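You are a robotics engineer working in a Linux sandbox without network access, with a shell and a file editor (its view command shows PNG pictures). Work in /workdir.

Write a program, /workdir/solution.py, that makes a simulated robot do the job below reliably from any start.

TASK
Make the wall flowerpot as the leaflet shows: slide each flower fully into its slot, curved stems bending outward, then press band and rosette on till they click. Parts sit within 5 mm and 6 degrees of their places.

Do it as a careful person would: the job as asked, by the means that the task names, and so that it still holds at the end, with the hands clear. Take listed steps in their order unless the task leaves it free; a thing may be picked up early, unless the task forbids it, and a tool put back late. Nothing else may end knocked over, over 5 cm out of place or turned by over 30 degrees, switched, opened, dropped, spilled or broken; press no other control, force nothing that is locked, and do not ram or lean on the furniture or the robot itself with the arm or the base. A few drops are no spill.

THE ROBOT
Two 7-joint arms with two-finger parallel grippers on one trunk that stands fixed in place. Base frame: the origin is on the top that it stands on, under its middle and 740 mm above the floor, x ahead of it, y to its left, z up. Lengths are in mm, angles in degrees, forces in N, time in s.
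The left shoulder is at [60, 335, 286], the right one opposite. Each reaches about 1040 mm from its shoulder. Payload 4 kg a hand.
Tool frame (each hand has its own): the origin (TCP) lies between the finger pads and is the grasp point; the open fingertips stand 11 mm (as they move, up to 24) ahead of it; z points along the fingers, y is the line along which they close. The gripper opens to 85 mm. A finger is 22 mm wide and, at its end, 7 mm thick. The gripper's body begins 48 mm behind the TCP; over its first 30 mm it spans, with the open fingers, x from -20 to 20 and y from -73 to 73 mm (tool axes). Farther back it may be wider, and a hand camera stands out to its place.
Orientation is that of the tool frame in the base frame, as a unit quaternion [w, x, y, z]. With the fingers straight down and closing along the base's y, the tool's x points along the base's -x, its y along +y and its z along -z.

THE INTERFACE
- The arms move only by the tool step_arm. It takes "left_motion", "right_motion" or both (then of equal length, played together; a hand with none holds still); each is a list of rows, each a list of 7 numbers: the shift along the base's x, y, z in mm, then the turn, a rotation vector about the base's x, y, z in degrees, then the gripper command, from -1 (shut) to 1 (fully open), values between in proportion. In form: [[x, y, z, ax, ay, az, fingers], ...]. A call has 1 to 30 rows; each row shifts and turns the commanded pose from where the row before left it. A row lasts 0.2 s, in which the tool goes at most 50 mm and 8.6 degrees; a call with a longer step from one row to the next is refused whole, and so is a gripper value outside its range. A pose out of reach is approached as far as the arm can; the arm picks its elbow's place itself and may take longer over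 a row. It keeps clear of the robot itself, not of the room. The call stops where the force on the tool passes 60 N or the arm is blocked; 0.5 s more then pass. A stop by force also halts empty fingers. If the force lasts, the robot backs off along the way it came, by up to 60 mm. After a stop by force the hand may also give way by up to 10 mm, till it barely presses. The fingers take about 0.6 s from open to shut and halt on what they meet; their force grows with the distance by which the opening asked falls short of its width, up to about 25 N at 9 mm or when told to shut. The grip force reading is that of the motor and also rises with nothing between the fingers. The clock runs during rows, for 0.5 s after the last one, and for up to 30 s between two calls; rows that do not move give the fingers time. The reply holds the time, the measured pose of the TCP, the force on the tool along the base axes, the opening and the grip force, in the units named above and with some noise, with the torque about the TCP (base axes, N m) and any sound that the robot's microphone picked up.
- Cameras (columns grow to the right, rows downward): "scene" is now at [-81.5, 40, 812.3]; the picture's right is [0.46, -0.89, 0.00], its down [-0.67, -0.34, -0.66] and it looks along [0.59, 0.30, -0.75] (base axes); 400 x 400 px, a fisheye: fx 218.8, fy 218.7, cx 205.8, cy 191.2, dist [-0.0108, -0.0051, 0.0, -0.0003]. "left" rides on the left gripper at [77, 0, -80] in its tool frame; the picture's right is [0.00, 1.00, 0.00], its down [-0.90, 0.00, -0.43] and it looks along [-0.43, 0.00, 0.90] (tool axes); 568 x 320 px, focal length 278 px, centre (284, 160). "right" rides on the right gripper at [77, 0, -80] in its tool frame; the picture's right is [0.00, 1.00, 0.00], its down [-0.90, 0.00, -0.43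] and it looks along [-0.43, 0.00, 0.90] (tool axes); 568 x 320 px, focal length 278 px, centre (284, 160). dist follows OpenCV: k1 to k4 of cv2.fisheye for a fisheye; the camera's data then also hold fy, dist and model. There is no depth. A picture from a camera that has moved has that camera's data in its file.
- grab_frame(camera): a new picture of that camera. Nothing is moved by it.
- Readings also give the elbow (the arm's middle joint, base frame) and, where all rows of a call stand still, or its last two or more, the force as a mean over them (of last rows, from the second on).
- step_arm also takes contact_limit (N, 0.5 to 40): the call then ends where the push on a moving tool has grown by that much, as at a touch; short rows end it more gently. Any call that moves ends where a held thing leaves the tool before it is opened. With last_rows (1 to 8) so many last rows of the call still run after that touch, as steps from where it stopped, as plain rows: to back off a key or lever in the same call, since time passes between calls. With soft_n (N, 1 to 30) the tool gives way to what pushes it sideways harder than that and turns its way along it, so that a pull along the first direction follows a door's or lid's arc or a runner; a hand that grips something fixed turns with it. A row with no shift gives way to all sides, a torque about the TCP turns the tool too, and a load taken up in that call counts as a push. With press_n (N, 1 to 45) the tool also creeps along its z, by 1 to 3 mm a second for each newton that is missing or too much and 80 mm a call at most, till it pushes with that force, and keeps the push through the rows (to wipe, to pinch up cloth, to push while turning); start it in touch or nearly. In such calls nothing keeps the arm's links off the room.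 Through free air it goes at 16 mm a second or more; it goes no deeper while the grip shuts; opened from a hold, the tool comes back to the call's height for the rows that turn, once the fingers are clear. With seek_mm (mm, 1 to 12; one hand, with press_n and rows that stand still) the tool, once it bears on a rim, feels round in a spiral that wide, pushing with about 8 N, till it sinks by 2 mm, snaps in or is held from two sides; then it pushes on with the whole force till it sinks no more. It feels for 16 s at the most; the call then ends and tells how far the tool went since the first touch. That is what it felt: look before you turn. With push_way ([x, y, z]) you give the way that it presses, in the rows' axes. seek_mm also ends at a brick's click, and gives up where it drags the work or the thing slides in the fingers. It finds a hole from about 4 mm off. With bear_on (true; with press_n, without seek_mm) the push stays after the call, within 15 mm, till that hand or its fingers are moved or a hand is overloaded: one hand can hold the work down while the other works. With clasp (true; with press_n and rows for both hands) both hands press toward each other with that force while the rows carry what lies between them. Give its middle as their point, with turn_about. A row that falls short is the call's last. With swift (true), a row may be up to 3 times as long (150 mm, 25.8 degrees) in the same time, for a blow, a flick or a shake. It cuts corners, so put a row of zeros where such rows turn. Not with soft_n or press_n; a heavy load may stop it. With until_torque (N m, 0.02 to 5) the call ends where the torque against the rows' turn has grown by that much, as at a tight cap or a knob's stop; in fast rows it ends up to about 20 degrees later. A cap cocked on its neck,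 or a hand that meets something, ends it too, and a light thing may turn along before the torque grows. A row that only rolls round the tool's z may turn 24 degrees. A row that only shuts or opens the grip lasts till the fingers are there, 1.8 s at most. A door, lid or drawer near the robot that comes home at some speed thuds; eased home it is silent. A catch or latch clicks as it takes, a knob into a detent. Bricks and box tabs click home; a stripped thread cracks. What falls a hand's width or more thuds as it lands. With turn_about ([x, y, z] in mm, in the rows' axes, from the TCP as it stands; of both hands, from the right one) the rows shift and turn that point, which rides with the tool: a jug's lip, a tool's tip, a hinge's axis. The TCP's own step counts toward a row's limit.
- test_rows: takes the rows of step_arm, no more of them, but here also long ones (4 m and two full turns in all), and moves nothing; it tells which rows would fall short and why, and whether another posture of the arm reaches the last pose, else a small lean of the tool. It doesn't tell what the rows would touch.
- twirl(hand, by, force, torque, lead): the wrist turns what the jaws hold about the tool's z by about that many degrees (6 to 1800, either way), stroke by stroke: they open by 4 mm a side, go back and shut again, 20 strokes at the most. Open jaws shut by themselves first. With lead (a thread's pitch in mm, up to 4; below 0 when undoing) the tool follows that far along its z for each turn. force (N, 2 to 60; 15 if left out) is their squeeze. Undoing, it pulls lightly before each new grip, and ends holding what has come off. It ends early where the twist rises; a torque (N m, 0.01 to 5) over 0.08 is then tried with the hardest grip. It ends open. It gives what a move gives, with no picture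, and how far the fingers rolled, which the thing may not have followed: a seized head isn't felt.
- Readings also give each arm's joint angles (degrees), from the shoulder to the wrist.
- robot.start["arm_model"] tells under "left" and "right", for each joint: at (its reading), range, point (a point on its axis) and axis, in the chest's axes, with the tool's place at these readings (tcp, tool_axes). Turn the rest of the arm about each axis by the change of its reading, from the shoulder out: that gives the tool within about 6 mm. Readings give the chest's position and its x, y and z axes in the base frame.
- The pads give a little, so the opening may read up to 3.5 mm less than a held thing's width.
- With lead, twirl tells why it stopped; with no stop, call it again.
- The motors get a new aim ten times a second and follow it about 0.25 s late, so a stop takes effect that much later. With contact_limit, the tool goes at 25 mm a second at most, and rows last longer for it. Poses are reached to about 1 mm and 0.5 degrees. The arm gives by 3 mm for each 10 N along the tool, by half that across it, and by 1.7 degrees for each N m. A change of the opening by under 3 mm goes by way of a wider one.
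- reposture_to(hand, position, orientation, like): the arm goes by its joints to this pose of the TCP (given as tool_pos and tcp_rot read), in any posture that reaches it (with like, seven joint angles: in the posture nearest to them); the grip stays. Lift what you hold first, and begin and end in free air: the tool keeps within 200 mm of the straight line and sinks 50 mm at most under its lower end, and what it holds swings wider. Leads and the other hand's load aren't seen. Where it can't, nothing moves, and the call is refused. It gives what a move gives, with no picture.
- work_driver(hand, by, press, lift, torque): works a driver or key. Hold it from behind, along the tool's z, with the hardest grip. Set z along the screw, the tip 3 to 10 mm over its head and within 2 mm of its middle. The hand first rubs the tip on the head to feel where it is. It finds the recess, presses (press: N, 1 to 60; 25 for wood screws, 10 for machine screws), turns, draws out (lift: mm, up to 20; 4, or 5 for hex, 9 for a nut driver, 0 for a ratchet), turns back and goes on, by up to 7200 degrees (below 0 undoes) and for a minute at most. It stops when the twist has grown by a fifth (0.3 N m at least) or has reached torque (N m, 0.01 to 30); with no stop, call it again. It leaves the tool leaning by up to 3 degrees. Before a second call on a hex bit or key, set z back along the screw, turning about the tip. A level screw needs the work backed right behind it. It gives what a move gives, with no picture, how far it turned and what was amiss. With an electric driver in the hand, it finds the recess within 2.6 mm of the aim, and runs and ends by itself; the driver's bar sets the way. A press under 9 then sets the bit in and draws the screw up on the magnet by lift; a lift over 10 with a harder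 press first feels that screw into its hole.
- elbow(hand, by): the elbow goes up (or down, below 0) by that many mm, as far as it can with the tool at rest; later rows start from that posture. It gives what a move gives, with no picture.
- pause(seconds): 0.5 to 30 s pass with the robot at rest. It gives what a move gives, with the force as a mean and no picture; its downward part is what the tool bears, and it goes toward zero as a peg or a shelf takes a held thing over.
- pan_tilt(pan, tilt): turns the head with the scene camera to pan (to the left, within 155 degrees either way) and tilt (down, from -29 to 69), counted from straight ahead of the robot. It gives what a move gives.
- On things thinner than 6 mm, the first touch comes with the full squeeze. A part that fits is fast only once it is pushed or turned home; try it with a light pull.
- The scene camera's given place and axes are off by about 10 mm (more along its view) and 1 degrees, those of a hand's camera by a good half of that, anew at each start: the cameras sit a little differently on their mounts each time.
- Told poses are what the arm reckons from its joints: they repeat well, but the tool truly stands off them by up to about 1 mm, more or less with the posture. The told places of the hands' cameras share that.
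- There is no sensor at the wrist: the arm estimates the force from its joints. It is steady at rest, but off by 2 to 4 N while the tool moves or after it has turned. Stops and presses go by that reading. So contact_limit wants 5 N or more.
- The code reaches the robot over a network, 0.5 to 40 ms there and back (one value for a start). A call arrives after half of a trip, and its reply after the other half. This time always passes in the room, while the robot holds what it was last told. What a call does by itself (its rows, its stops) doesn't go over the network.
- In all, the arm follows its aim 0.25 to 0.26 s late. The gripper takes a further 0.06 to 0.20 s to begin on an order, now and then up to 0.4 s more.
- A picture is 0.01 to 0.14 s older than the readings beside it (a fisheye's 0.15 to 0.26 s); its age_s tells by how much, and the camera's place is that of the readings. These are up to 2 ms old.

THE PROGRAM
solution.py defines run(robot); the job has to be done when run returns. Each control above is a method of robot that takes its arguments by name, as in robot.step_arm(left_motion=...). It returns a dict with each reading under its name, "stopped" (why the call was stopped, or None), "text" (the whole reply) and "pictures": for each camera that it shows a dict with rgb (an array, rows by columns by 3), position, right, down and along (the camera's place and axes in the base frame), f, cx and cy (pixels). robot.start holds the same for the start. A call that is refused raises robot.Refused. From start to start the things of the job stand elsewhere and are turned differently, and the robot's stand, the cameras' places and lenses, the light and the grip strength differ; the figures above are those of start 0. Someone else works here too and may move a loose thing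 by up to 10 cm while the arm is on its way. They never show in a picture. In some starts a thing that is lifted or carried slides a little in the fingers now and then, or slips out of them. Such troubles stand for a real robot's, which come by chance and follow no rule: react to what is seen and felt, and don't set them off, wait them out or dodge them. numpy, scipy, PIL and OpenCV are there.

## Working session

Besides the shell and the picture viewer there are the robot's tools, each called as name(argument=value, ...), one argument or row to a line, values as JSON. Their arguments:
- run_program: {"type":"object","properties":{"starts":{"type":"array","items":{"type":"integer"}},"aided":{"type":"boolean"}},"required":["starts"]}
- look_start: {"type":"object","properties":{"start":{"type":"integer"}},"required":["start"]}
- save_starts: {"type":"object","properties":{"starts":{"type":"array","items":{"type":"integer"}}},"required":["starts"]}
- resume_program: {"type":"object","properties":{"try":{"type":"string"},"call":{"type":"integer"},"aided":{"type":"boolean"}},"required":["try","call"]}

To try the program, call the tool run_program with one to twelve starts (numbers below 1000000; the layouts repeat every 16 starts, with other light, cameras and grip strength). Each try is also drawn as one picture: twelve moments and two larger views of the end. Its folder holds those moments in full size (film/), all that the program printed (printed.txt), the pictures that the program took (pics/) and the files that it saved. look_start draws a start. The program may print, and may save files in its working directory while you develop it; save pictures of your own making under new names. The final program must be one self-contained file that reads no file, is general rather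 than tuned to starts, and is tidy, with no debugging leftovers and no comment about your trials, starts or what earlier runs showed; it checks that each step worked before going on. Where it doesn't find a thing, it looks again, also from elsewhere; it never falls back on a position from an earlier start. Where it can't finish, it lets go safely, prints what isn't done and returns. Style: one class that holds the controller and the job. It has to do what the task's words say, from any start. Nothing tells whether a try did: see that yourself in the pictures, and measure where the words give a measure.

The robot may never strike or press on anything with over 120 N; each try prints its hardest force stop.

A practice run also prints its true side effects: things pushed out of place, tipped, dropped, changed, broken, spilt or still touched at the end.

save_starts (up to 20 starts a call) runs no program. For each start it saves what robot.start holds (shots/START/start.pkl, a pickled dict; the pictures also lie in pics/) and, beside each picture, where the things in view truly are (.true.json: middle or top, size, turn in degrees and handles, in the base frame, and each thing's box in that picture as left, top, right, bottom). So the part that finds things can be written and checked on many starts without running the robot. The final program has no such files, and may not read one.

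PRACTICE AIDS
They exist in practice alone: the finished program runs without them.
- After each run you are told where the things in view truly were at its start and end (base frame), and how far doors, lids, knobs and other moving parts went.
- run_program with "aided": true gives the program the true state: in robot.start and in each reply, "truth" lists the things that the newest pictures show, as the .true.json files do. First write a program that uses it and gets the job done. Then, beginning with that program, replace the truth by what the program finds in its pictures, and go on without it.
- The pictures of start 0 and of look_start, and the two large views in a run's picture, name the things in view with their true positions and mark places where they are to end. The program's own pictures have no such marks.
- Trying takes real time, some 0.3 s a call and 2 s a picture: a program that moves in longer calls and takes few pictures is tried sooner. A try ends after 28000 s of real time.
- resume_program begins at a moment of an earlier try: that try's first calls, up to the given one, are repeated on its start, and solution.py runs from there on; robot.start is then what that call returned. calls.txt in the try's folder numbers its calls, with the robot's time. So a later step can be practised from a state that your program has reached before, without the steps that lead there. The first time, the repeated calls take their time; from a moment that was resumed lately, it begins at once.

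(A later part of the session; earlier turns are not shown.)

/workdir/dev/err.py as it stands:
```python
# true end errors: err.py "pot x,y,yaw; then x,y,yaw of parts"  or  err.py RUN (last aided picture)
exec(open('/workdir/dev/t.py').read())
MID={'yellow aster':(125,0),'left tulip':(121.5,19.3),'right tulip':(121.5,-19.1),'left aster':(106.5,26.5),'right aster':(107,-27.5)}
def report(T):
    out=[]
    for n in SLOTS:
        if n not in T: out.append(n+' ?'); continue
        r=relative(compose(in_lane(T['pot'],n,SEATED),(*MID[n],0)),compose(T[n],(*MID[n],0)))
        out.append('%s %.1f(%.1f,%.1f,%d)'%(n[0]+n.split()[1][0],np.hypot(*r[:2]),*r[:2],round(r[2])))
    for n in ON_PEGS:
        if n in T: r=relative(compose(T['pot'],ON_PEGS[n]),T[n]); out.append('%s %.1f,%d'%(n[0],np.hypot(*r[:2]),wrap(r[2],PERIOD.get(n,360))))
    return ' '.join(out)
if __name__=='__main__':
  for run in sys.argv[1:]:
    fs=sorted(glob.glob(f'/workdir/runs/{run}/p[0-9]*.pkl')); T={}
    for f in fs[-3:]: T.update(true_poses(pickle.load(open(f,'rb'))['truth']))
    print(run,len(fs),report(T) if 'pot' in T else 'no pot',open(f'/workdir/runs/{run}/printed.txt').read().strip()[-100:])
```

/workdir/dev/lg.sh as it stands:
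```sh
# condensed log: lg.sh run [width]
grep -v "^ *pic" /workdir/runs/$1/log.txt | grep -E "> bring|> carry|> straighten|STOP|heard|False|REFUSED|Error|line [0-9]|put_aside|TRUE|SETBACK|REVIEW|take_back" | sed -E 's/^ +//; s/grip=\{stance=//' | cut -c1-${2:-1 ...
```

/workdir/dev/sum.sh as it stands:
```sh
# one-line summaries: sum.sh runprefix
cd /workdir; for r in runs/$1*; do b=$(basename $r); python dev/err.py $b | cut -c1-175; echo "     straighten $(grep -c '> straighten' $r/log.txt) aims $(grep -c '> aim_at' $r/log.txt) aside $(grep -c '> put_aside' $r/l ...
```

run_program(
  starts=[100,109,101,102,103,104],
  aided=true,
)

```text
start 100: the program ran to its end; ended at 1002 s after 479 calls; force stops 0; side effects: none; picture: runs/036_start100/film.png
truly, at the start (base frame, mm): slotted flowerpot middle [231.0, 140.0, 19.0], turned -92.0 degrees; aster stem middle [442.0, 340.0, 11.0], turned 167.0 degrees; tulip stem middle [230.0, -152.0, 11.0], turned 90.0 degrees; aster stem middle [221.0, 605.0, 11.0], turned 91.0 degrees; tulip stem middle [223.0, 449.0, 11.0], turned 66.0 degrees; aster stem middle [301.0, -71.0, 11.0], turned 90.0 degrees; scalloped rim band middle [350.0, -220.0, 6.0], turned -178.0 degrees; foam rosette middle [393.0, 142.0, 8.0], turned 34.0 degrees
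truly, at the end (base frame, mm): slotted flowerpot middle [342.0, 41.0, 19.0], turned 29.0 degrees; aster stem middle [207.0, 41.0, 11.0], turned 62.0 degrees; tulip stem middle [224.0, 102.0, 11.0], turned 46.0 degrees; aster stem middle [278.0, 151.0, 11.0], turned 30.0 degrees; tulip stem middle [349.0, 174.0, 11.0], turned 14.0 degrees; aster stem middle [412.0, 159.0, 11.0], turned -2.0 degrees; scalloped rim band middle [326.0, 70.0, 35.0], turned 29.0 degrees; foam rosette middle [351.0, 26.0, 37.0], turned 137.0 degrees; folded white t-shirt middle [301.0, -525.0, 30.0], turned 91.0 degrees; folded blue t-shirt middle [307.0, -519.0, 10.0], turned 89.0 degrees
The flowerpot is finished.

start 109: the program ran to its end; ended at 913 s after 475 calls; force stops 0; side effects: none; picture: runs/036_start109/film.png
truly, at the start (base frame, mm): slotted flowerpot middle [298.0, 605.0, 19.0], turned -10.0 degrees; aster stem middle [273.0, 753.0, 11.0], turned 78.0 degrees; tulip stem middle [284.0, 252.0, 11.0], turned 95.0 degrees; aster stem middle [323.0, 1015.0, 11.0], turned 98.0 degrees; tulip stem middle [239.0, 886.0, 11.0], turned 77.0 degrees; aster stem middle [242.0, 397.0, 11.0], turned 105.0 degrees; scalloped rim band middle [379.0, 103.0, 6.0], turned 116.0 degrees; foam rosette middle [387.0, 384.0, 8.0], turned 112.0 degrees; folded white t-shirt middle [301.0, -125.0, 30.0], turned 91.0 degrees; folded blue t-shirt middle [306.0, -119.0, 10.0], turned 89.0 degrees
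truly, at the end (base frame, mm): slotted flowerpot middle [207.0, 530.0, 19.0], turned -15.0 degrees; aster stem middle [110.0, 624.0, 11.0], turned 18.0 degrees; tulip stem middle [165.0, 655.0, 11.0], turned 2.0 degrees; aster stem middle [238.0, 653.0, 11.0], turned -14.0 degrees; tulip stem middle [304.0, 619.0, 11.0], turned -30.0 degrees; aster stem middle [339.0, 562.0, 11.0], turned -48.0 degrees; scalloped rim band middle [216.0, 561.0, 35.0], turned -15.0 degrees; foam rosette middle [202.0, 512.0, 37.0], turned -160.0 degrees; leaflet middle [-62.0, 638.0, 133.0], turned 109.0 degrees
The flowerpot is finished.

start 101: the program ran to its end; ended at 1045 s after 506 calls; force stops 0; side effects: none; picture: runs/036_start101/film.png
truly, at the start (base frame, mm): slotted flowerpot middle [267.0, 480.0, 19.0], turned -176.0 degrees; aster stem middle [177.0, 629.0, 11.0], turned 77.0 degrees; tulip stem middle [162.0, 111.0, 11.0], turned 93.0 degrees; aster stem middle [155.0, 872.0, 11.0], turned 88.0 degrees; tulip stem middle [239.0, 751.0, 11.0], turned 101.0 degrees; aster stem middle [137.0, 223.0, 11.0], turned 88.0 degrees; scalloped rim band middle [159.0, -45.0, 6.0], turned 146.0 degrees; foam rosette middle [307.0, 353.0, 8.0], turned -146.0 degrees; folded white t-shirt middle [251.0, -275.0, 30.0], turned 91.0 degrees
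truly, at the end (base frame, mm): slotted flowerpot middle [217.0, 527.0, 19.0], turned 16.0 degrees; aster stem middle [87.0, 560.0, 11.0], turned 48.0 degrees; tulip stem middle [118.0, 615.0, 11.0], turned 32.0 degrees; aster stem middle [183.0, 649.0, 11.0], turned 16.0 degrees; tulip stem middle [255.0, 654.0, 11.0], turned 1.0 degrees; aster stem middle [314.0, 624.0, 11.0], turned -17.0 degrees; scalloped rim band middle [208.0, 559.0, 35.0], turned 16.0 degrees; foam rosette middle [222.0, 510.0, 37.0], turned -56.0 degrees
The flowerpot is finished.

start 102: the program ran to its end; ended at 1029 s after 522 calls; force stops 0; side effects: none; picture: runs/036_start102/film.png
truly, at the start (base frame, mm): slotted flowerpot middle [281.0, 504.0, 19.0], turned -3.0 degrees; aster stem middle [273.0, 637.0, 11.0], turned 98.0 degrees; tulip stem middle [158.0, 238.0, 11.0], turned -90.0 degrees; aster stem middle [150.0, 947.0, 11.0], turned 82.0 degrees; tulip stem middle [253.0, 834.0, 11.0], turned 96.0 degrees; aster stem middle [261.0, 342.0, 11.0], turned 85.0 degrees; scalloped rim band middle [240.0, 52.0, 6.0], turned -166.0 degrees; foam rosette middle [98.0, 553.0, 8.0], turned 134.0 degrees; folded white t-shirt middle [251.0, -175.0, 30.0], turned 91.0 degrees; folded blue t-shirt middle [256.0, -169.0, 10.0], turned 89.0 degrees
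truly, at the end (base frame, mm): slotted flowerpot middle [308.0, 261.0, 19.0], turned 150.0 degrees; aster stem middle [375.0, 142.0, 11.0], turned -178.0 degrees; tulip stem middle [315.0, 128.0, 11.0], turned 166.0 degrees; aster stem middle [245.0, 151.0, 11.0], turned 150.0 degrees; tulip stem middle [190.0, 202.0, 11.0], turned 133.0 degrees; aster stem middle [172.0, 263.0, 11.0], turned 117.0 degrees; scalloped rim band middle [291.0, 232.0, 35.0], turned 150.0 degrees; foam rosette middle [317.0, 276.0, 37.0], turned 6.0 degrees; leaflet middle [-67.0, 628.0, 133.0], turned 94.0 degrees
The flowerpot is finished.

start 103: the program ran to its end; ended at 1112 s after 563 calls; force stops 0; side effects: none; picture: runs/036_start103/film.png
truly, at the start (base frame, mm): slotted flowerpot middle [366.0, 558.0, 19.0], turned 94.0 degrees; aster stem middle [288.0, 778.0, 11.0], turned 92.0 degrees; tulip stem middle [260.0, 294.0, 11.0], turned 86.0 degrees; aster stem middle [262.0, 987.0, 11.0], turned 96.0 degrees; tulip stem middle [244.0, 876.0, 11.0], turned 91.0 degrees; aster stem middle [278.0, 387.0, 11.0], turned 95.0 degrees; scalloped rim band middle [226.0, 113.0, 6.0], turned 114.0 degrees; foam rosette middle [220.0, 611.0, 8.0], turned -129.0 degrees; folded white t-shirt middle [301.0, -125.0, 30.0], turned 91.0 degrees; folded blue t-shirt middle [306.0, -119.0, 10.0], turned 89.0 degrees
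truly, at the end (base frame, mm): slotted flowerpot middle [204.0, 529.0, 19.0], turned -15.0 degrees; aster stem middle [108.0, 625.0, 11.0], turned 17.0 degrees; tulip stem middle [161.0, 656.0, 11.0], turned 2.0 degrees; aster stem middle [235.0, 654.0, 11.0], turned -14.0 degrees; tulip stem middle [300.0, 621.0, 11.0], turned -29.0 degrees; aster stem middle [336.0, 567.0, 11.0], turned -45.0 degrees; scalloped rim band middle [213.0, 561.0, 35.0], turned -15.0 degrees; foam rosette middle [200.0, 512.0, 37.0], turned -50.0 degrees; leaflet middle [-59.0, 647.0, 133.0], turned 106.0 degrees
The flowerpot is finished.

start 104: the program ran to its end; ended at 1078 s after 547 calls; force stops 0; side effects: none; picture: runs/036_start104/film.png
truly, at the start (base frame, mm): slotted flowerpot middle [190.0, 640.0, 19.0], turned 24.0 degrees; aster stem middle [372.0, 617.0, 11.0], turned 173.0 degrees; tulip stem middle [235.0, 181.0, 11.0], turned 103.0 degrees; aster stem middle [272.0, 916.0, 11.0], turned 83.0 degrees; tulip stem middle [258.0, 790.0, 11.0], turned 93.0 degrees; aster stem middle [358.0, 384.0, 11.0], turned 63.0 degrees; scalloped rim band middle [150.0, 20.0, 6.0], turned -61.0 degrees; foam rosette middle [177.0, 388.0, 8.0], turned -70.0 degrees; folded white t-shirt middle [301.0, -225.0, 30.0], turned 91.0 degrees; folded blue t-shirt middle [306.0, -219.0, 10.0], turned 89.0 degrees
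truly, at the end (base frame, mm): slotted flowerpot middle [191.0, 524.0, 19.0], turned -13.0 degrees; aster stem middle [93.0, 617.0, 11.0], turned 19.0 degrees; tulip stem middle [148.0, 649.0, 11.0], turned 2.0 degrees; aster stem middle [220.0, 648.0, 11.0], turned -13.0 degrees; tulip stem middle [287.0, 615.0, 11.0], turned -29.0 degrees; aster stem middle [322.0, 563.0, 11.0], turned -45.0 degrees; scalloped rim band middle [199.0, 557.0, 35.0], turned -13.0 degrees; foam rosette middle [187.0, 507.0, 37.0], turned 23.0 degrees
The flowerpot is finished.
```

```bash
cd /workdir; sh dev/sum.sh 036
```

```text
036_start100 94 ya 2.7(0.7,2.6,1) lt 2.0(0.9,1.8,1) rt 2.8(2.3,1.5,1) la 2.2(-0.5,2.1,1) ra 2.5(2.4,0.6,1) b 0.1,0 r 0.8,0 The flowerpot is finished.
     straighten 1 aims 2 aside 1 refused 0  1 ('the right tulip is no longer where it was') 
036_start101 93 ya 1.0(0.1,-0.9,0) lt 1.8(1.4,-1.1,0) rt 1.3(1.3,0.3,1) la 0.9(0.1,-0.9,0) ra 2.4(0.9,-2.2,-1) b 0.3,0 r 0.3,0 The flowerpot is finished.
     straighten 3 aims 2 aside 3 refused 0 
036_start102 97 ya 0.5(0.3,0.4,0) lt 1.7(1.7,0.5,0) rt 1.3(0.2,-1.3,-1) la 2.8(2.7,-0.5,0) ra 1.3(0.1,-1.3,-1) b 0.7,0 r 0.6,0 The flowerpot is finished.
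     straighten 2 aims 2 aside 4 refused 0 
036_start103 102 ya 3.3(2.3,2.4,1) lt 3.1(2.0,2.3,1) rt 4.2(2.6,3.4,2) la 1.4(1.3,0.4,0) ra 4.0(3.4,2.1,2) b 0.5,0 r 0.8,1 The flowerpot is finished.
     straighten 8 aims 2 aside 2 refused 0  1 ('the pot is no longer where it was') 
036_start104 102 ya 0.9(0.8,-0.4,0) lt 2.5(1.4,-2.1,-1) rt 1.6(0.4,-1.6,0) la 1.6(1.3,-0.9,0) ra 1.4(1.1,-0.7,0) b 1.0,0 r 0.5,0 The flowerpot is finished.
     straighten 5 aims 2 aside 4 refused 1  1 ('the fingers came down on something at the left aster') 1 ('the right hand did not get to its place') 
036_start109 88 ya 1.9(0.3,1.9,1) lt 1.4(0.0,1.4,1) rt 1.1(0.6,0.9,1) la 2.0(-0.3,1.9,1) ra 2.4(-0.7,-2.3,-1) b 1.0,0 r 0.7,-1 The flowerpot is finished.
     straighten 4 aims 2 aside 1 refused 0 
```

View /workdir/runs/036_start100/film.png

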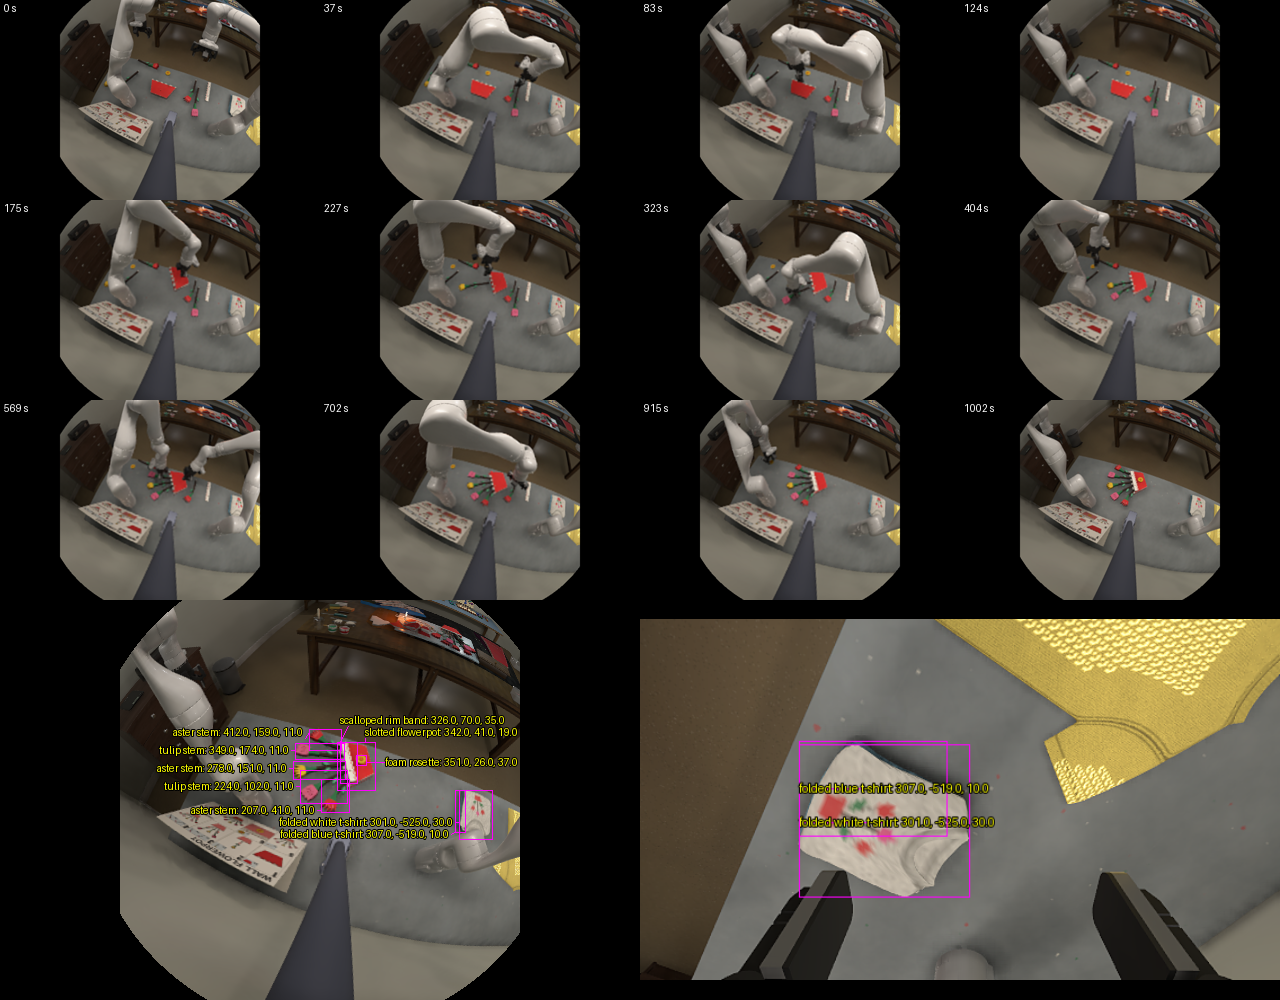

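```bash
cd /workdir && sh dev/lg.sh 036_start103 210 | tail -50; grep -n "mounts" runs/036_start103/log.txt | cut -c1-200
```

```text
> bring pot
> carry pot {hand=left [-13.0 0.0 0.0 56.4 12.0]} goal=[205.0 520.0 75.0]}
SETBACK InterruptedError('the pot is no longer where it was')
> bring pot
> carry pot {hand=left [-13.0 0.0 0.0 56.4 12.0]} goal=[205.0 520.0 75.0]}
> bring yellow aster
> put_aside left aster
> carry left aster {hand=left [144.5 9.5 23.0 26.6 0.0]} goal=[460.0 720.0 -118.1]}
> bring yellow aster
> put_aside rosette
> carry rosette {hand=left [0.0 0.0 234.0 25.2 0.0]} goal=[60.0 880.0 -3.1]}
> bring yellow aster
> carry yellow aster {hand=left [149.0 0.0 180.0 27.1 0.0]} goal=[219.9 582.3 75.4]}
> bring yellow aster
> bring left tulip
> carry left tulip {hand=left [130.2 1.9 4.6 29.4 -20.0]} goal=[183.1 597.5 91.7]}
> bring left tulip
> bring right tulip
> carry right tulip {hand=left [136.0 -2.6 175.4 27.1 0.0]} goal=[258.7 578.5 59.6]}
> bring right tulip
> bring left aster
> carry left aster {hand=left [144.5 9.5 23.0 26.6 0.0]} goal=[140.3 611.5 107.5]}
> bring left aster
> bring right aster
> carry right aster {hand=left [139.5 -6.4 -23.0 28.9 -20.0]} goal=[304.1 572.8 43.9]}
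> bring right aster
REVIEW pot [205.9 527.7 75.0] ya [2.4 -0.9 1.5]3.2 lt [3.4 -1.0 0.1]3.5 rt [3.6 -0.6 1.6]4.5 la [2.4 0.1 0.2]2.4 ra [2.6 0.7 -1.2]3.2
> straighten yellow aster
> straighten left tulip
> straighten right tulip
> straighten right aster
REVIEW pot [204.7 527.4 75.2] ya [1.0 -0.1 -0.0]1.0 lt [1.4 0.5 -0.7]1.7 rt [1.9 1.0 0.0]2.2 la [2.1 0.4 -0.4]2.2 ra [1.8 -0.8 0.3]2.0
> bring band
> carry band {hand=left [-3.0 0.0 -90.0 26.4 0.0]} goal=[213.9 562.2 75.2]}
. 466 step l 909.50 [215.1, 559.0, 55.1] F [-2.7, -1.8, 10.7] op 25.90 press_n=12 {'heard': 'snap'}
REVIEW pot [204.7 529.4 76.0] ya [0.3 0.0 -1.1]2.2 lt [1.3 0.4 -1.4]2.9 rt [1.0 0.4 -1.0]2.0 la [1.2 0.9 -1.2]1.9 ra [0.6 0.4 -1.5]2.7 band [-0.4 -0.4 -0.4]
> straighten left tulip
REVIEW pot [204.4 529.1 75.8] ya [0.8 0.1 -0.9]1.9 lt [1.1 -0.1 0.3]1.3 rt [1.4 0.4 -0.8]1.9 la [1.4 0.7 -1.0]2.0 ra [1.1 0.8 -1.4]2.3 band [-0.4 -0.4 -0.1]
> bring rosette
> carry rosette {hand=left [7.2 2.3 18.0 27.6 20.0]} goal=[200.0 511.6 75.8]}
. 513 step l 1016.00 [200.4, 517.4, 56.3] F [-3.2, -0.6, 12.8] op 38.70 press_n=12 {'heard': 'snap'}
REVIEW pot [203.9 531.2 76.0] ya [1.0 -0.2 -1.2]3.0 lt [1.9 -0.4 0.2]1.9 rt [1.7 0.5 -1.4]3.0 la [1.3 0.3 -1.0]2.2 ra [1.2 0.7 -1.7]3.1 band [-0.6 -0.4 -0.4] rosette [0.1 -0.1 -0.2]
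> straighten yellow aster
> straighten right tulip
> straighten right aster
REVIEW pot [203.3 531.2 75.5] ya [1.8 0.3 0.3]2.0 lt [1.9 0.1 0.3]2.0 rt [1.5 0.1 0.8]2.4 la [1.8 1.5 -1.1]2.3 ra [1.3 -1.1 1.2]2.0 band [-0.8 -0.4 -0.2] rosette [-0.0 -0.2 -0.0]
32:mounts {left=[-1.5 -0.8 -1.9 0.6 -0.6 0.0] right=[-2.5 -5.4 8.8 -0.1 -0.2 -0.8]} edge 450.00 band [222.3 113.5 -156.4] yellow aster [386.9 1003.0 -174.0] left tulip [382.7 306.3 176.3] right aster 
```

```bash
cd /workdir && sh dev/lg.sh 036_start104 170 | grep -B4 -A3 -E "SETBACK|REFUSED"
```

```text
> bring right tulip
> put_aside left aster
> carry left aster {hand=left [144.5 9.5 23.0 26.6 0.0]} goal=[400.0 680.0 -96.7]}
. 191 step l 414.70 [349.6, 581.6, 44.0] F [-0.7, 0.3, 0.1] op 35.60 contact_limit=8 STOP the force on the tool changed by as much as w
SETBACK InterruptedError('the fingers came down on something at the left aster')
> bring right tulip
> put_aside left aster
> carry left aster {hand=left [144.5 9.5 23.0 26.6 0.0]} goal=[440.0 740.0 -109.0]}
--
> bring left aster
> bring right aster
> carry right aster {hand=left [144.5 -9.5 -23.0 26.6 0.0]} goal=[285.2 569.6 45.2]}
> bring right aster
REFUSED reposture_to [290.0, -690.0, 300.0] it found no way there; nothing moved
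SETBACK InterruptedError('the right hand did not get to its place')
REVIEW pot [190.3 522.2 76.3] ya [2.4 0.7 -1.0]2.8 lt [3.4 0.5 -0.5]3.4 rt [2.6 0.4 0.7]3.2 la [3.6 -0.3 0.9]3.9 ra [2.0 0.8 -0.5]2.1
> straighten yellow aster
> straighten left tulip
```

run_program(
  starts=[105,106,107,108,110,111,112,113,114,115,116,125],
  aided=true,
)

```text
start 105: the program ran to its end; ended at 1059 s after 535 calls; force stops 0; side effects: none; picture: runs/037_start105/film.png
truly, at the start (base frame, mm): slotted flowerpot middle [320.0, 559.0, 19.0], turned 55.0 degrees; aster stem middle [262.0, 737.0, 11.0], turned 90.0 degrees; tulip stem middle [277.0, 256.0, 11.0], turned 88.0 degrees; aster stem middle [194.0, 989.0, 11.0], turned 84.0 degrees; tulip stem middle [218.0, 864.0, 11.0], turned 89.0 degrees; aster stem middle [265.0, 347.0, 11.0], turned -89.0 degrees; scalloped rim band middle [319.0, 97.0, 6.0], turned 145.0 degrees; folded white t-shirt middle [301.0, -125.0, 30.0], turned 91.0 degrees; folded blue t-shirt middle [306.0, -119.0, 10.0], turned 89.0 degrees
truly, at the end (base frame, mm): slotted flowerpot middle [192.0, 504.0, 19.0], turned -23.0 degrees; aster stem middle [110.0, 612.0, 11.0], turned 9.0 degrees; tulip stem middle [170.0, 634.0, 11.0], turned -8.0 degrees; aster stem middle [241.0, 621.0, 11.0], turned -23.0 degrees; tulip stem middle [301.0, 579.0, 11.0], turned -39.0 degrees; aster stem middle [327.0, 520.0, 11.0], turned -55.0 degrees; scalloped rim band middle [205.0, 534.0, 35.0], turned -23.0 degrees; foam rosette middle [185.0, 487.0, 37.0], turned 14.0 degrees; leaflet middle [-69.0, 665.0, 133.0], turned 99.0 degrees
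The flowerpot is finished.

start 106: the program ran to its end; ended at 1101 s after 570 calls; force stops 0; side effects: none; picture: runs/037_start106/film.png
truly, at the start (base frame, mm): slotted flowerpot middle [314.0, 205.0, 19.0], turned 14.0 degrees; aster stem middle [256.0, 350.0, 11.0], turned 90.0 degrees; tulip stem middle [267.0, -159.0, 11.0], turned 97.0 degrees; aster stem middle [258.0, 555.0, 11.0], turned 92.0 degrees; tulip stem middle [273.0, 451.0, 11.0], turned 97.0 degrees; aster stem middle [278.0, -22.0, 11.0], turned 101.0 degrees; scalloped rim band middle [248.0, -309.0, 6.0], turned 150.0 degrees; foam rosette middle [104.0, 209.0, 8.0], turned -71.0 degrees
truly, at the end (base frame, mm): slotted flowerpot middle [188.0, 224.0, 19.0], turned -90.0 degrees; aster stem middle [254.0, 342.0, 11.0], turned -57.0 degrees; tulip stem middle [299.0, 295.0, 11.0], turned -75.0 degrees; aster stem middle [315.0, 223.0, 11.0], turned -91.0 degrees; tulip stem middle [298.0, 150.0, 11.0], turned -107.0 degrees; aster stem middle [254.0, 104.0, 11.0], turned -123.0 degrees; scalloped rim band middle [221.0, 224.0, 35.0], turned -90.0 degrees; foam rosette middle [170.0, 224.0, 37.0], turned -90.0 degrees; folded white t-shirt middle [301.0, -525.0, 30.0], turned 91.0 degrees; folded blue t-shirt middle [306.0, -519.0, 10.0], turned 89.0 degrees
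The flowerpot is finished.

start 107: the program ran to its end; ended at 1067 s after 538 calls; force stops 0; side effects: none; picture: runs/037_start107/film.png
truly, at the start (base frame, mm): slotted flowerpot middle [267.0, 359.0, 19.0], turned 175.0 degrees; aster stem middle [297.0, 560.0, 11.0], turned 107.0 degrees; tulip stem middle [127.0, 140.0, 11.0], turned 96.0 degrees; aster stem middle [243.0, 810.0, 11.0], turned 77.0 degrees; tulip stem middle [107.0, 611.0, 11.0], turned 168.0 degrees; aster stem middle [249.0, 234.0, 11.0], turned 94.0 degrees; scalloped rim band middle [278.0, -22.0, 6.0], turned 99.0 degrees; foam rosette middle [136.0, -15.0, 8.0], turned -121.0 degrees; folded white t-shirt middle [251.0, -275.0, 30.0], turned 91.0 degrees; folded blue t-shirt middle [256.0, -269.0, 10.0], turned 89.0 degrees
truly, at the end (base frame, mm): slotted flowerpot middle [207.0, 548.0, 19.0], turned 7.0 degrees; aster stem middle [82.0, 599.0, 11.0], turned 40.0 degrees; tulip stem middle [121.0, 649.0, 11.0], turned 24.0 degrees; aster stem middle [191.0, 674.0, 11.0], turned 7.0 degrees; tulip stem middle [265.0, 667.0, 11.0], turned -9.0 degrees; aster stem middle [316.0, 631.0, 11.0], turned -24.0 degrees; scalloped rim band middle [203.0, 581.0, 35.0], turned 7.0 degrees; foam rosette middle [209.0, 531.0, 37.0], turned -65.0 degrees
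The flowerpot is finished.

start 108: the program ran to its end; ended at 1243 s after 619 calls; force stops 0; side effects: none; picture: runs/037_start108/film.png
truly, at the start (base frame, mm): slotted flowerpot middle [302.0, 321.0, 19.0], turned -92.0 degrees; aster stem middle [146.0, 515.0, 11.0], turned 99.0 degrees; tulip stem middle [228.0, -5.0, 11.0], turned 88.0 degrees; aster stem middle [118.0, 732.0, 11.0], turned 89.0 degrees; tulip stem middle [260.0, 638.0, 11.0], turned 85.0 degrees; aster stem middle [137.0, 123.0, 11.0], turned 70.0 degrees; scalloped rim band middle [254.0, -155.0, 6.0], turned -135.0 degrees; foam rosette middle [155.0, 287.0, 8.0], turned -21.0 degrees
truly, at the end (base frame, mm): slotted flowerpot middle [317.0, 241.0, 19.0], turned 150.0 degrees; aster stem middle [384.0, 124.0, 11.0], turned -178.0 degrees; tulip stem middle [322.0, 109.0, 11.0], turned 165.0 degrees; aster stem middle [253.0, 130.0, 11.0], turned 150.0 degrees; tulip stem middle [200.0, 180.0, 11.0], turned 135.0 degrees; aster stem middle [180.0, 242.0, 11.0], turned 119.0 degrees; scalloped rim band middle [300.0, 213.0, 35.0], turned 150.0 degrees; foam rosette middle [326.0, 257.0, 37.0], turned -138.0 degrees; folded white t-shirt middle [251.0, -375.0, 30.0], turned 91.0 degrees; folded blue t-shirt middle [256.0, -369.0, 10.0], turned 89.0 degrees
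The flowerpot is finished.

start 110: the program ran to its end; ended at 1069 s after 552 calls; force stops 0; side effects: none; picture: runs/037_start110/film.png
truly, at the start (base frame, mm): slotted flowerpot middle [233.0, 456.0, 19.0], turned -87.0 degrees; aster stem middle [390.0, 532.0, 11.0], turned 165.0 degrees; tulip stem middle [134.0, 154.0, 11.0], turned 67.0 degrees; aster stem middle [185.0, 906.0, 11.0], turned 69.0 degrees; tulip stem middle [209.0, 731.0, 11.0], turned 68.0 degrees; aster stem middle [290.0, 302.0, 11.0], turned 90.0 degrees; scalloped rim band middle [296.0, -9.0, 6.0], turned 151.0 degrees; foam rosette middle [374.0, 193.0, 8.0], turned 165.0 degrees; folded white t-shirt middle [301.0, -225.0, 30.0], turned 91.0 degrees; folded blue t-shirt middle [306.0, -219.0, 10.0], turned 89.0 degrees
truly, at the end (base frame, mm): slotted flowerpot middle [197.0, 504.0, 19.0], turned -23.0 degrees; aster stem middle [115.0, 614.0, 11.0], turned 9.0 degrees; tulip stem middle [174.0, 635.0, 11.0], turned -7.0 degrees; aster stem middle [246.0, 622.0, 11.0], turned -23.0 degrees; tulip stem middle [307.0, 579.0, 11.0], turned -39.0 degrees; aster stem middle [333.0, 520.0, 11.0], turned -55.0 degrees; scalloped rim band middle [210.0, 535.0, 35.0], turned -22.0 degrees; foam rosette middle [190.0, 488.0, 37.0], turned -131.0 degrees; leaflet middle [-79.0, 646.0, 133.0], turned 86.0 degrees
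The flowerpot is finished.

start 111: the program ran to its end; ended at 893 s after 469 calls; force stops 0; side effects: none; picture: runs/037_start111/film.png
truly, at the start (base frame, mm): slotted flowerpot middle [284.0, 580.0, 19.0], turned -113.0 degrees; aster stem middle [280.0, 776.0, 11.0], turned 92.0 degrees; tulip stem middle [232.0, 237.0, 11.0], turned 92.0 degrees; aster stem middle [269.0, 979.0, 11.0], turned 69.0 degrees; tulip stem middle [254.0, 861.0, 11.0], turned 88.0 degrees; aster stem middle [311.0, 324.0, 11.0], turned 89.0 degrees; scalloped rim band middle [336.0, 144.0, 6.0], turned 179.0 degrees; foam rosette middle [376.0, 422.0, 8.0], turned 25.0 degrees; folded white t-shirt middle [301.0, -125.0, 30.0], turned 91.0 degrees; folded blue t-shirt middle [306.0, -119.0, 10.0], turned 89.0 degrees
truly, at the end (base frame, mm): slotted flowerpot middle [181.0, 504.0, 19.0], turned -45.0 degrees; aster stem middle [146.0, 637.0, 11.0], turned -13.0 degrees; tulip stem middle [209.0, 634.0, 11.0], turned -30.0 degrees; aster stem middle [269.0, 595.0, 11.0], turned -44.0 degrees; tulip stem middle [310.0, 532.0, 11.0], turned -61.0 degrees; aster stem middle [313.0, 469.0, 11.0], turned -77.0 degrees; scalloped rim band middle [204.0, 528.0, 35.0], turned -45.0 degrees; foam rosette middle [168.0, 492.0, 37.0], turned 62.0 degrees; leaflet middle [-23.0, 706.0, 133.0], turned 79.0 degrees
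The flowerpot is finished.

start 112: the program ran to its end; ended at 1053 s after 514 calls; force stops 0; side effects: none; picture: runs/037_start112/film.png
truly, at the start (base frame, mm): slotted flowerpot middle [339.0, 401.0, 19.0], turned -101.0 degrees; tulip stem middle [255.0, 77.0, 11.0], turned 91.0 degrees; aster stem middle [219.0, 803.0, 11.0], turned 84.0 degrees; tulip stem middle [266.0, 688.0, 11.0], turned 93.0 degrees; aster stem middle [177.0, 193.0, 11.0], turned 78.0 degrees; scalloped rim band middle [190.0, -67.0, 6.0], turned 123.0 degrees; foam rosette middle [303.0, -6.0, 8.0], turned 7.0 degrees; folded white t-shirt middle [301.0, -325.0, 30.0], turned 91.0 degrees; folded blue t-shirt middle [306.0, -319.0, 10.0], turned 89.0 degrees
truly, at the end (base frame, mm): slotted flowerpot middle [360.0, 528.0, 19.0], turned 30.0 degrees; aster stem middle [225.0, 525.0, 11.0], turned 63.0 degrees; tulip stem middle [242.0, 587.0, 11.0], turned 46.0 degrees; aster stem middle [296.0, 637.0, 11.0], turned 30.0 degrees; tulip stem middle [365.0, 659.0, 11.0], turned 15.0 degrees; aster stem middle [429.0, 645.0, 11.0], turned -2.0 degrees; scalloped rim band middle [344.0, 556.0, 35.0], turned 30.0 degrees; foam rosette middle [369.0, 512.0, 37.0], turned 138.0 degrees
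The flowerpot is finished.

start 113: the program ran to its end; ended at 1005 s after 524 calls; force stops 0; side effects: none; picture: runs/037_start113/film.png
truly, at the start (base frame, mm): slotted flowerpot middle [204.0, 542.0, 19.0], turned -11.0 degrees; aster stem middle [223.0, 710.0, 11.0], turned 115.0 degrees; tulip stem middle [303.0, 250.0, 11.0], turned 86.0 degrees; aster stem middle [306.0, 999.0, 11.0], turned 85.0 degrees; tulip stem middle [253.0, 888.0, 11.0], turned 88.0 degrees; aster stem middle [250.0, 381.0, 11.0], turned 72.0 degrees; scalloped rim band middle [184.0, 115.0, 6.0], turned -52.0 degrees; foam rosette middle [411.0, 514.0, 8.0], turned -143.0 degrees; folded white t-shirt middle [301.0, -125.0, 30.0], turned 91.0 degrees; folded blue t-shirt middle [306.0, -119.0, 10.0], turned 89.0 degrees
truly, at the end (base frame, mm): slotted flowerpot middle [303.0, 525.0, 19.0], turned 14.0 degrees; aster stem middle [173.0, 561.0, 11.0], turned 47.0 degrees; tulip stem middle [206.0, 616.0, 11.0], turned 30.0 degrees; aster stem middle [272.0, 648.0, 11.0], turned 14.0 degrees; tulip stem middle [346.0, 650.0, 11.0], turned -2.0 degrees; aster stem middle [402.0, 619.0, 11.0], turned -18.0 degrees; scalloped rim band middle [295.0, 557.0, 35.0], turned 14.0 degrees; foam rosette middle [307.0, 518.0, 43.0], turned -57.0 degrees; leaflet middle [-97.0, 680.0, 133.0], turned 82.0 degrees
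Not done: rosette

start 114: the program ran to its end; ended at 1104 s after 532 calls; force stops 0; side effects: none; picture: runs/037_start114/film.png
truly, at the start (base frame, mm): slotted flowerpot middle [347.0, 164.0, 19.0], turned 81.0 degrees; aster stem middle [322.0, 332.0, 11.0], turned 85.0 degrees; tulip stem middle [301.0, -102.0, 11.0], turned 89.0 degrees; tulip stem middle [278.0, 445.0, 11.0], turned 85.0 degrees; aster stem middle [246.0, -9.0, 11.0], turned 98.0 degrees; scalloped rim band middle [287.0, -286.0, 6.0], turned 72.0 degrees; foam rosette middle [195.0, 150.0, 8.0], turned -37.0 degrees
truly, at the end (base frame, mm): slotted flowerpot middle [160.0, 210.0, 19.0], turned -104.0 degrees; aster stem middle [254.0, 306.0, 11.0], turned -72.0 degrees; tulip stem middle [285.0, 251.0, 11.0], turned -89.0 degrees; aster stem middle [283.0, 178.0, 11.0], turned -105.0 degrees; tulip stem middle [248.0, 111.0, 11.0], turned -121.0 degrees; aster stem middle [194.0, 77.0, 11.0], turned -138.0 degrees; scalloped rim band middle [192.0, 201.0, 35.0], turned -105.0 degrees; foam rosette middle [142.0, 214.0, 37.0], turned -69.0 degrees; folded white t-shirt middle [301.0, -525.0, 30.0], turned 91.0 degrees; folded blue t-shirt middle [307.0, -519.0, 10.0], turned 89.0 degrees
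The flowerpot is finished.

start 115: the program ran to its end; ended at 1109 s after 563 calls; force stops 0; side effects: none; picture: runs/037_start115/film.png
truly, at the start (base frame, mm): slotted flowerpot middle [285.0, 534.0, 19.0], turned 161.0 degrees; aster stem middle [279.0, 686.0, 11.0], turned -86.0 degrees; tulip stem middle [247.0, 195.0, 11.0], turned 102.0 degrees; aster stem middle [222.0, 972.0, 11.0], turned 86.0 degrees; tulip stem middle [199.0, 848.0, 11.0], turned 74.0 degrees; aster stem middle [264.0, 316.0, 11.0], turned 92.0 degrees; scalloped rim band middle [230.0, 38.0, 6.0], turned -124.0 degrees; foam rosette middle [66.0, 608.0, 8.0], turned -113.0 degrees; folded white t-shirt middle [251.0, -175.0, 30.0], turned 91.0 degrees; folded blue t-shirt middle [256.0, -169.0, 10.0], turned 89.0 degrees
truly, at the end (base frame, mm): slotted flowerpot middle [311.0, 260.0, 19.0], turned 149.0 degrees; aster stem middle [376.0, 142.0, 11.0], turned -179.0 degrees; tulip stem middle [314.0, 128.0, 11.0], turned 164.0 degrees; aster stem middle [245.0, 152.0, 11.0], turned 149.0 degrees; tulip stem middle [191.0, 203.0, 11.0], turned 132.0 degrees; aster stem middle [174.0, 265.0, 11.0], turned 115.0 degrees; scalloped rim band middle [294.0, 232.0, 35.0], turned 149.0 degrees; foam rosette middle [320.0, 275.0, 37.0], turned 113.0 degrees; leaflet middle [-97.0, 664.0, 133.0], turned 96.0 degrees
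The flowerpot is finished.

start 116: the program ran to its end; ended at 997 s after 472 calls; force stops 0; side effects: none; picture: runs/037_start116/film.png
truly, at the start (base frame, mm): slotted flowerpot middle [231.0, 140.0, 19.0], turned -92.0 degrees; aster stem middle [442.0, 340.0, 11.0], turned 167.0 degrees; tulip stem middle [230.0, -152.0, 11.0], turned 90.0 degrees; aster stem middle [221.0, 605.0, 11.0], turned 91.0 degrees; tulip stem middle [223.0, 449.0, 11.0], turned 66.0 degrees; aster stem middle [301.0, -71.0, 11.0], turned 90.0 degrees; scalloped rim band middle [350.0, -220.0, 6.0], turned -178.0 degrees; foam rosette middle [393.0, 142.0, 8.0], turned 34.0 degrees
truly, at the end (base frame, mm): slotted flowerpot middle [308.0, 22.0, 19.0], turned 23.0 degrees; aster stem middle [174.0, 39.0, 11.0], turned 55.0 degrees; tulip stem middle [199.0, 97.0, 11.0], turned 39.0 degrees; aster stem middle [258.0, 138.0, 11.0], turned 23.0 degrees; tulip stem middle [333.0, 152.0, 11.0], turned 6.0 degrees; aster stem middle [392.0, 129.0, 11.0], turned -9.0 degrees; scalloped rim band middle [296.0, 52.0, 35.0], turned 23.0 degrees; foam rosette middle [315.0, 5.0, 37.0], turned 131.0 degrees; folded white t-shirt middle [301.0, -525.0, 30.0], turned 91.0 degrees; folded blue t-shirt middle [307.0, -519.0, 10.0], turned 89.0 degrees
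The flowerpot is finished.

start 125: the program ran to its end; ended at 931 s after 477 calls; force stops 0; side effects: none; picture: runs/037_start125/film.png
truly, at the start (base frame, mm): slotted flowerpot middle [298.0, 605.0, 19.0], turned -10.0 degrees; aster stem middle [273.0, 753.0, 11.0], turned 78.0 degrees; tulip stem middle [284.0, 252.0, 11.0], turned 95.0 degrees; aster stem middle [323.0, 1015.0, 11.0], turned 98.0 degrees; tulip stem middle [239.0, 886.0, 11.0], turned 77.0 degrees; aster stem middle [242.0, 397.0, 11.0], turned 105.0 degrees; scalloped rim band middle [379.0, 103.0, 6.0], turned 116.0 degrees; foam rosette middle [387.0, 384.0, 8.0], turned 112.0 degrees; folded white t-shirt middle [301.0, -125.0, 30.0], turned 91.0 degrees; folded blue t-shirt middle [306.0, -119.0, 10.0], turned 89.0 degrees
truly, at the end (base frame, mm): slotted flowerpot middle [212.0, 529.0, 19.0], turned -15.0 degrees; aster stem middle [116.0, 623.0, 11.0], turned 18.0 degrees; tulip stem middle [173.0, 655.0, 11.0], turned 0.0 degrees; aster stem middle [246.0, 651.0, 11.0], turned -15.0 degrees; tulip stem middle [311.0, 616.0, 11.0], turned -31.0 degrees; aster stem middle [344.0, 562.0, 11.0], turned -47.0 degrees; scalloped rim band middle [221.0, 561.0, 35.0], turned -15.0 degrees; foam rosette middle [207.0, 511.0, 37.0], turned -159.0 degrees; leaflet middle [-63.0, 638.0, 133.0], turned 109.0 degrees
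The flowerpot is finished.
```

```bash
cd /workdir; sh dev/sum.sh 037 | cut -c1-220; grep -n "> bring rosette" runs/037_start113/log.txt; awk '/> bring rosette/{p=1} p' runs/037_start113/log.txt | cut -c1-200 | head -90
```

```text
037_start105 97 ya 0.7(0.3,0.6,0) lt 1.0(0.7,-0.8,-1) rt 1.4(1.2,0.7,0) la 1.2(0.9,0.8,0) ra 0.7(0.7,0.0,0) b 0.4,0 r 0.4,1 The flowerpot is finished.
     straighten 6 aims 2 aside 2 refused 0 
037_start106 98 ya 1.1(0.5,-1.0,-1) lt 1.0(0.6,-0.8,-1) rt 2.6(0.4,-2.6,-1) la 1.8(-0.1,1.8,1) ra 2.5(0.5,-2.5,-1) b 0.0,0 r 0.0,0 The flowerpot is finished.
     straighten 9 aims 2 aside 1 refused 0  1 ('the pot is not between the fingers') 
037_start107 99 ya 0.7(0.5,0.5,0) lt 1.5(0.9,1.2,1) rt 1.0(0.9,-0.4,0) la 1.7(-0.3,1.7,1) ra 2.3(2.2,0.6,1) b 0.2,0 r 0.9,0 The flowerpot is finished.
     straighten 5 aims 2 aside 3 refused 0 
037_start108 111 ya 1.6(1.6,0.1,0) lt 2.0(1.2,-1.7,-1) rt 1.2(0.8,0.9,1) la 0.8(0.7,-0.5,0) ra 1.7(1.4,-0.9,1) b 0.8,0 r 0.4,0 The flowerpot is finished.
     straighten 6 aims 2 aside 5 refused 0  1 ('the right tulip is not between the fingers') 
037_start110 106 ya 1.6(1.3,1.0,0) lt 1.6(1.5,0.3,0) rt 1.8(1.8,-0.0,0) la 2.9(2.9,0.5,0) ra 1.6(1.5,-0.6,0) b 0.6,1 r 0.6,0 The flowerpot is finished.
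     straighten 5 aims 2 aside 3 refused 0  1 ('the pot is not between the fingers') 
037_start111 89 ya 2.1(0.1,2.1,1) lt 1.6(1.6,0.1,-1) rt 0.7(0.7,0.2,0) la 3.2(3.2,0.7,0) ra 1.8(1.7,0.5,0) b 0.7,0 r 0.8,-1 The flowerpot is finished.
     straighten 3 aims 2 aside 1 refused 0 
037_start112 95 ya 0.9(-0.1,0.9,0) lt 1.1(0.2,1.1,0) rt 1.7(0.2,1.7,1) la 2.8(-0.8,2.7,1) ra 0.6(0.3,-0.5,0) b 0.8,0 r 0.4,0 The flowerpot is finished.
     straighten 4 aims 2 aside 2 refused 0 
037_start113 97 ya 0.5(0.3,0.3,0) lt 1.6(1.6,0.0,0) rt 0.8(0.7,-0.4,0) la 1.1(-0.0,1.1,1) ra 1.2(0.9,-0.8,0) b 0.0,0 r 10.5,1 Not done: rosette
     straighten 5 aims 2 aside 2 refused 0 
037_start114 100 ya 1.4(0.6,-1.3,-1) lt 2.0(0.7,-1.8,-1) rt 3.5(0.0,-3.5,-1) la 1.2(0.5,-1.1,0) ra 3.6(0.2,-3.6,-2) b 1.1,-1 r 0.6,-1 The flowerpot is finished.
     straighten 2 aims 2 aside 1 refused 0 
037_start115 100 ya 1.0(0.1,-0.9,0) lt 1.7(1.0,-1.4,-1) rt 2.1(0.9,-1.9,-1) la 0.7(0.6,-0.4,0) ra 2.4(0.7,-2.3,-2) b 0.3,0 r 0.5,0 The flowerpot is finished.
     straighten 4 aims 2 aside 4 refused 0  1 ('the pot is not between the fingers') 
037_start116 91 ya 0.7(-0.2,0.7,0) lt 1.5(1.2,-0.9,0) rt 2.4(0.3,-2.4,-1) la 1.0(1.0,-0.4,0) ra 1.9(-0.2,-1.9,0) b 1.0,0 r 0.4,0 The flowerpot is finished.
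     straighten 3 aims 2 aside 1 refused 0 
037_start125 90 ya 1.3(0.1,-1.3,0) lt 1.9(1.0,-1.7,-1) rt 1.8(-0.1,-1.8,0) la 1.2(-0.6,1.0,1) ra 1.6(-0.0,-1.6,0) b 0.5,0 r 0.7,0 The flowerpot is finished.
     straighten 3 aims 2 aside 1 refused 0  1 ('the left hand did not get to its place') 
855:  > bring rosette
  > bring rosette
    > carry rosette {hand=left grip={stance=[0.0 0.0 162.0 25.2 0.0]} goal=[309.1 507.1 103.8]}
      > find left rosette [412.1 514.1 -179.0 90.2 0.0]
        . 496 repo l 949.50 [406.9, 513.8, 177.6] F [-1.4, 1.1, 0.4] op 85.30
        pic p092 left
        fit rosette {pose=[412.3 513.9 19.0] score=1.00 seen=1.00 spread=0.31} moved [0.1 -0.3 0.0] lift 0.00
      > take left rosette {stance=[0.0 0.0 162.0 25.2 0.0]}
        . 498 repo l 951.70 [412.8, 513.9, 85.1] F [1.0, 0.1, 0.4] op 85.30
        pic p093 left
        fit rosette {pose=[413.0 513.6 19.2] score=1.00 seen=1.00 spread=0.19} moved [0.6 -0.5 0.2] lift 0.00
        . 500 step l 952.80 [412.8, 513.8, 85.1] F [0.5, -0.1, 0.1] op 56.40
        . 501 step l 953.70 [412.6, 513.6, 51.2] F [2.0, 0.5, 0.1] op 56.40
        . 502 step l 955.30 [413.4, 513.9, 25.0] F [-2.2, 0.2, 0.7] op 56.40 contact_limit=8
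        . 503 step l 956.70 [413.3, 513.9, 24.9] F [-2.2, -0.1, 1.0] op 39.30
      . 504 step l 958.40 [413.1, 513.6, 90.6] F [-1.5, -1.9, -0.3] op 38.70
      . 505 repo l 961.00 [360.5, 510.7, 90.0] F [-1.4, 0.0, -0.6] op 38.70
      . 506 repo l 963.60 [309.4, 507.6, 90.0] F [-2.8, -0.4, -2.5] op 38.70
    < carry True
    > press_on rosette {hand=left grip={stance=[0.0 0.0 162.0 25.2 0.0]} goal=[309.1 507.1 103.8]}
      > aim_at_pegs rosette {hand=left grip={stance=[0.0 0.0 162.0 25.2 0.0]} goal=[309.1 507.1 103.8]}
        . 507 step l 964.30 [308.9, 506.8, 114.7] F [-2.8, 1.1, -1.3] op 38.70
        pic p094 left
        fit rosette {pose=[309.1 498.0 105.2] score=0.87 seen=0.96 spread=0.25} moved [-8.9 2.2 1.4] lift 89.53
        fit pot {pose=[304.2 525.5 103.6] score=0.85 seen=0.58 spread=0.33} moved [1.0 0.5 -0.2] lift 0.00
      < aim_at_pegs [308.2 516.8 -94.4 54.2 0.0]
      . 509 step l 965.60 [308.2, 516.7, 68.3] F [-1.6, -0.1, -1.8] op 38.70
      . 510 step l 969.10 [308.2, 516.4, 54.9] F [-0.1, 0.6, 0.2] op 38.70 contact_limit=8
      . 511 step l 971.20 [308.9, 516.8, 53.0] F [-1.1, 0.4, 10.4] op 38.70 press_n=12
      . 512 step l 973.30 [309.2, 517.3, 51.8] F [-1.9, -1.6, 32.4] op 38.70 press_n=30
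      > snug_up left [308.2 516.8 -94.4 54.2 0.0]
        . 513 step l 974.80 [309.0, 517.2, 52.1] F [1.1, 1.2, 7.8] op 38.70
        . 514 step l 975.90 [307.7, 517.7, 52.2] F [1.6, -0.6, 6.1] op 38.70 contact_limit=12
      . 515 step l 977.40 [307.5, 517.5, 52.2] F [1.3, -0.4, 0.8] op 55.60
      . 516 step l 978.50 [306.5, 517.4, 110.3] F [0.4, 0.3, -2.5] op 55.60
      . 517 step l 979.60 [306.7, 517.6, 110.3] F [0.0, -0.6, -2.2] op 85.30
> advance
  @call 517
  > review
    . 518 step l 980.40 [306.9, 518.1, 138.6] F [0.5, -0.6, -1.5] op 85.30
    . 519 repo l 989.80 [284.6, 606.2, 247.9] F [-0.9, 0.7, -4.2] op 85.30
    pic p095 left
    fit pot {pose=[303.4 525.0 104.0] score=0.80 seen=0.58 spread=0.40} moved [-0.3 0.9 0.4] lift 0.00
    fit yellow aster {pose=[303.2 525.9 103.7] score=0.95 seen=0.89 spread=0.69} moved [-0.1 -0.4 -0.5] lift 0.00
    fit left tulip {pose=[285.5 519.5 120.0] score=0.94 seen=0.85 spread=0.72} moved [-0.3 -0.9 -0.2] lift 0.00
    fit right tulip {pose=[322.9 528.6 87.7] score=0.95 seen=0.89 spread=0.65} moved [-0.1 -0.8 -0.4] lift 0.00
    fit left aster {pose=[270.4 507.5 136.8] score=0.94 seen=0.80 spread=0.90} moved [-0.3 -1.2 -0.1] lift 0.00
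    fit right aster {pose=[343.0 524.5 72.0] score=0.94 seen=0.80 spread=0.96} moved [-0.0 -1.1 -0.2] lift 0.00
    fit band {pose=[294.9 559.9 103.9] score=0.91 seen=1.00 spread=0.24} moved [-0.2 -0.4 -0.3] lift 29.00
    fit rosette {pose=[308.3 518.0 103.6] score=1.00 seen=1.00 spread=0.42} moved [8.1 -3.1 -0.4] lift 29.00
    . 521 repo l 999.80 [281.6, 620.4, 248.0] F [0.8, -1.1, -3.6] op 85.30
    pic p096 left
    fit pot {pose=[303.9 525.0 103.8] score=0.82 seen=0.55 spread=0.42} moved [-0.2 -0.5 -0.2] lift 0.00
    fit yellow aster {pose=[303.8 525.8 103.8] score=0.95 seen=0.89 spread=0.65} moved [-0.0 -0.1 0.3] lift 0.00
    fit left tulip {pose=[285.3 519.1 119.7] score=0.95 seen=0.86 spread=0.55} moved [0.0 0.9 -0.1] lift 0.00
    fit right tulip {pose=[323.6 528.5 87.8] score=0.95 seen=0.90 spread=0.60} moved [0.1 -0.1 0.3] lift 0.00
    fit left aster {pose=[269.7 506.3 136.3] score=0.85 seen=0.79 spread=0.92} moved [-0.0 1.7 -0.3] lift 0.00
    fit right aster {pose=[344.0 524.7 72.0] score=0.87 seen=0.78 spread=0.94} moved [0.5 -0.4 0.1] lift 0.00
    fit band {pose=[295.5 559.6 103.8] score=0.97 seen=1.00 spread=0.26} moved [-0.3 0.1 0.1] lift 29.00
    fit rosette {pose=[308.7 516.9 88.3] score=1.00 seen=1.00 spread=0.58} moved [-0.9 0.4 -15.1] lift 29.00
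  REVIEW pot [303.7 525.0 103.9] ya [0.3 -0.1 -0.2]0.5 lt [0.9 -0.5 -0.1]1.1 rt [1.0 -0.3 -0.1]1.2 la [0.5 -0.5 0.6]1.0 ra [0.9 -1.2 0.1]1.5 band [-0.2 -0.2 -0.1] rosette [9.5 -2.9 -8.0]
> advance
  @call 522
> let_go
  . 523 step r 1001.30 [290.1, -689.9, 299.5] F [-1.4, 1.1, 0.4] op 85.30
. 524 repo l 1005.10 [290.1, 690.3, 299.8] F [0.0, -2.2, -2.0] op 85.30
```

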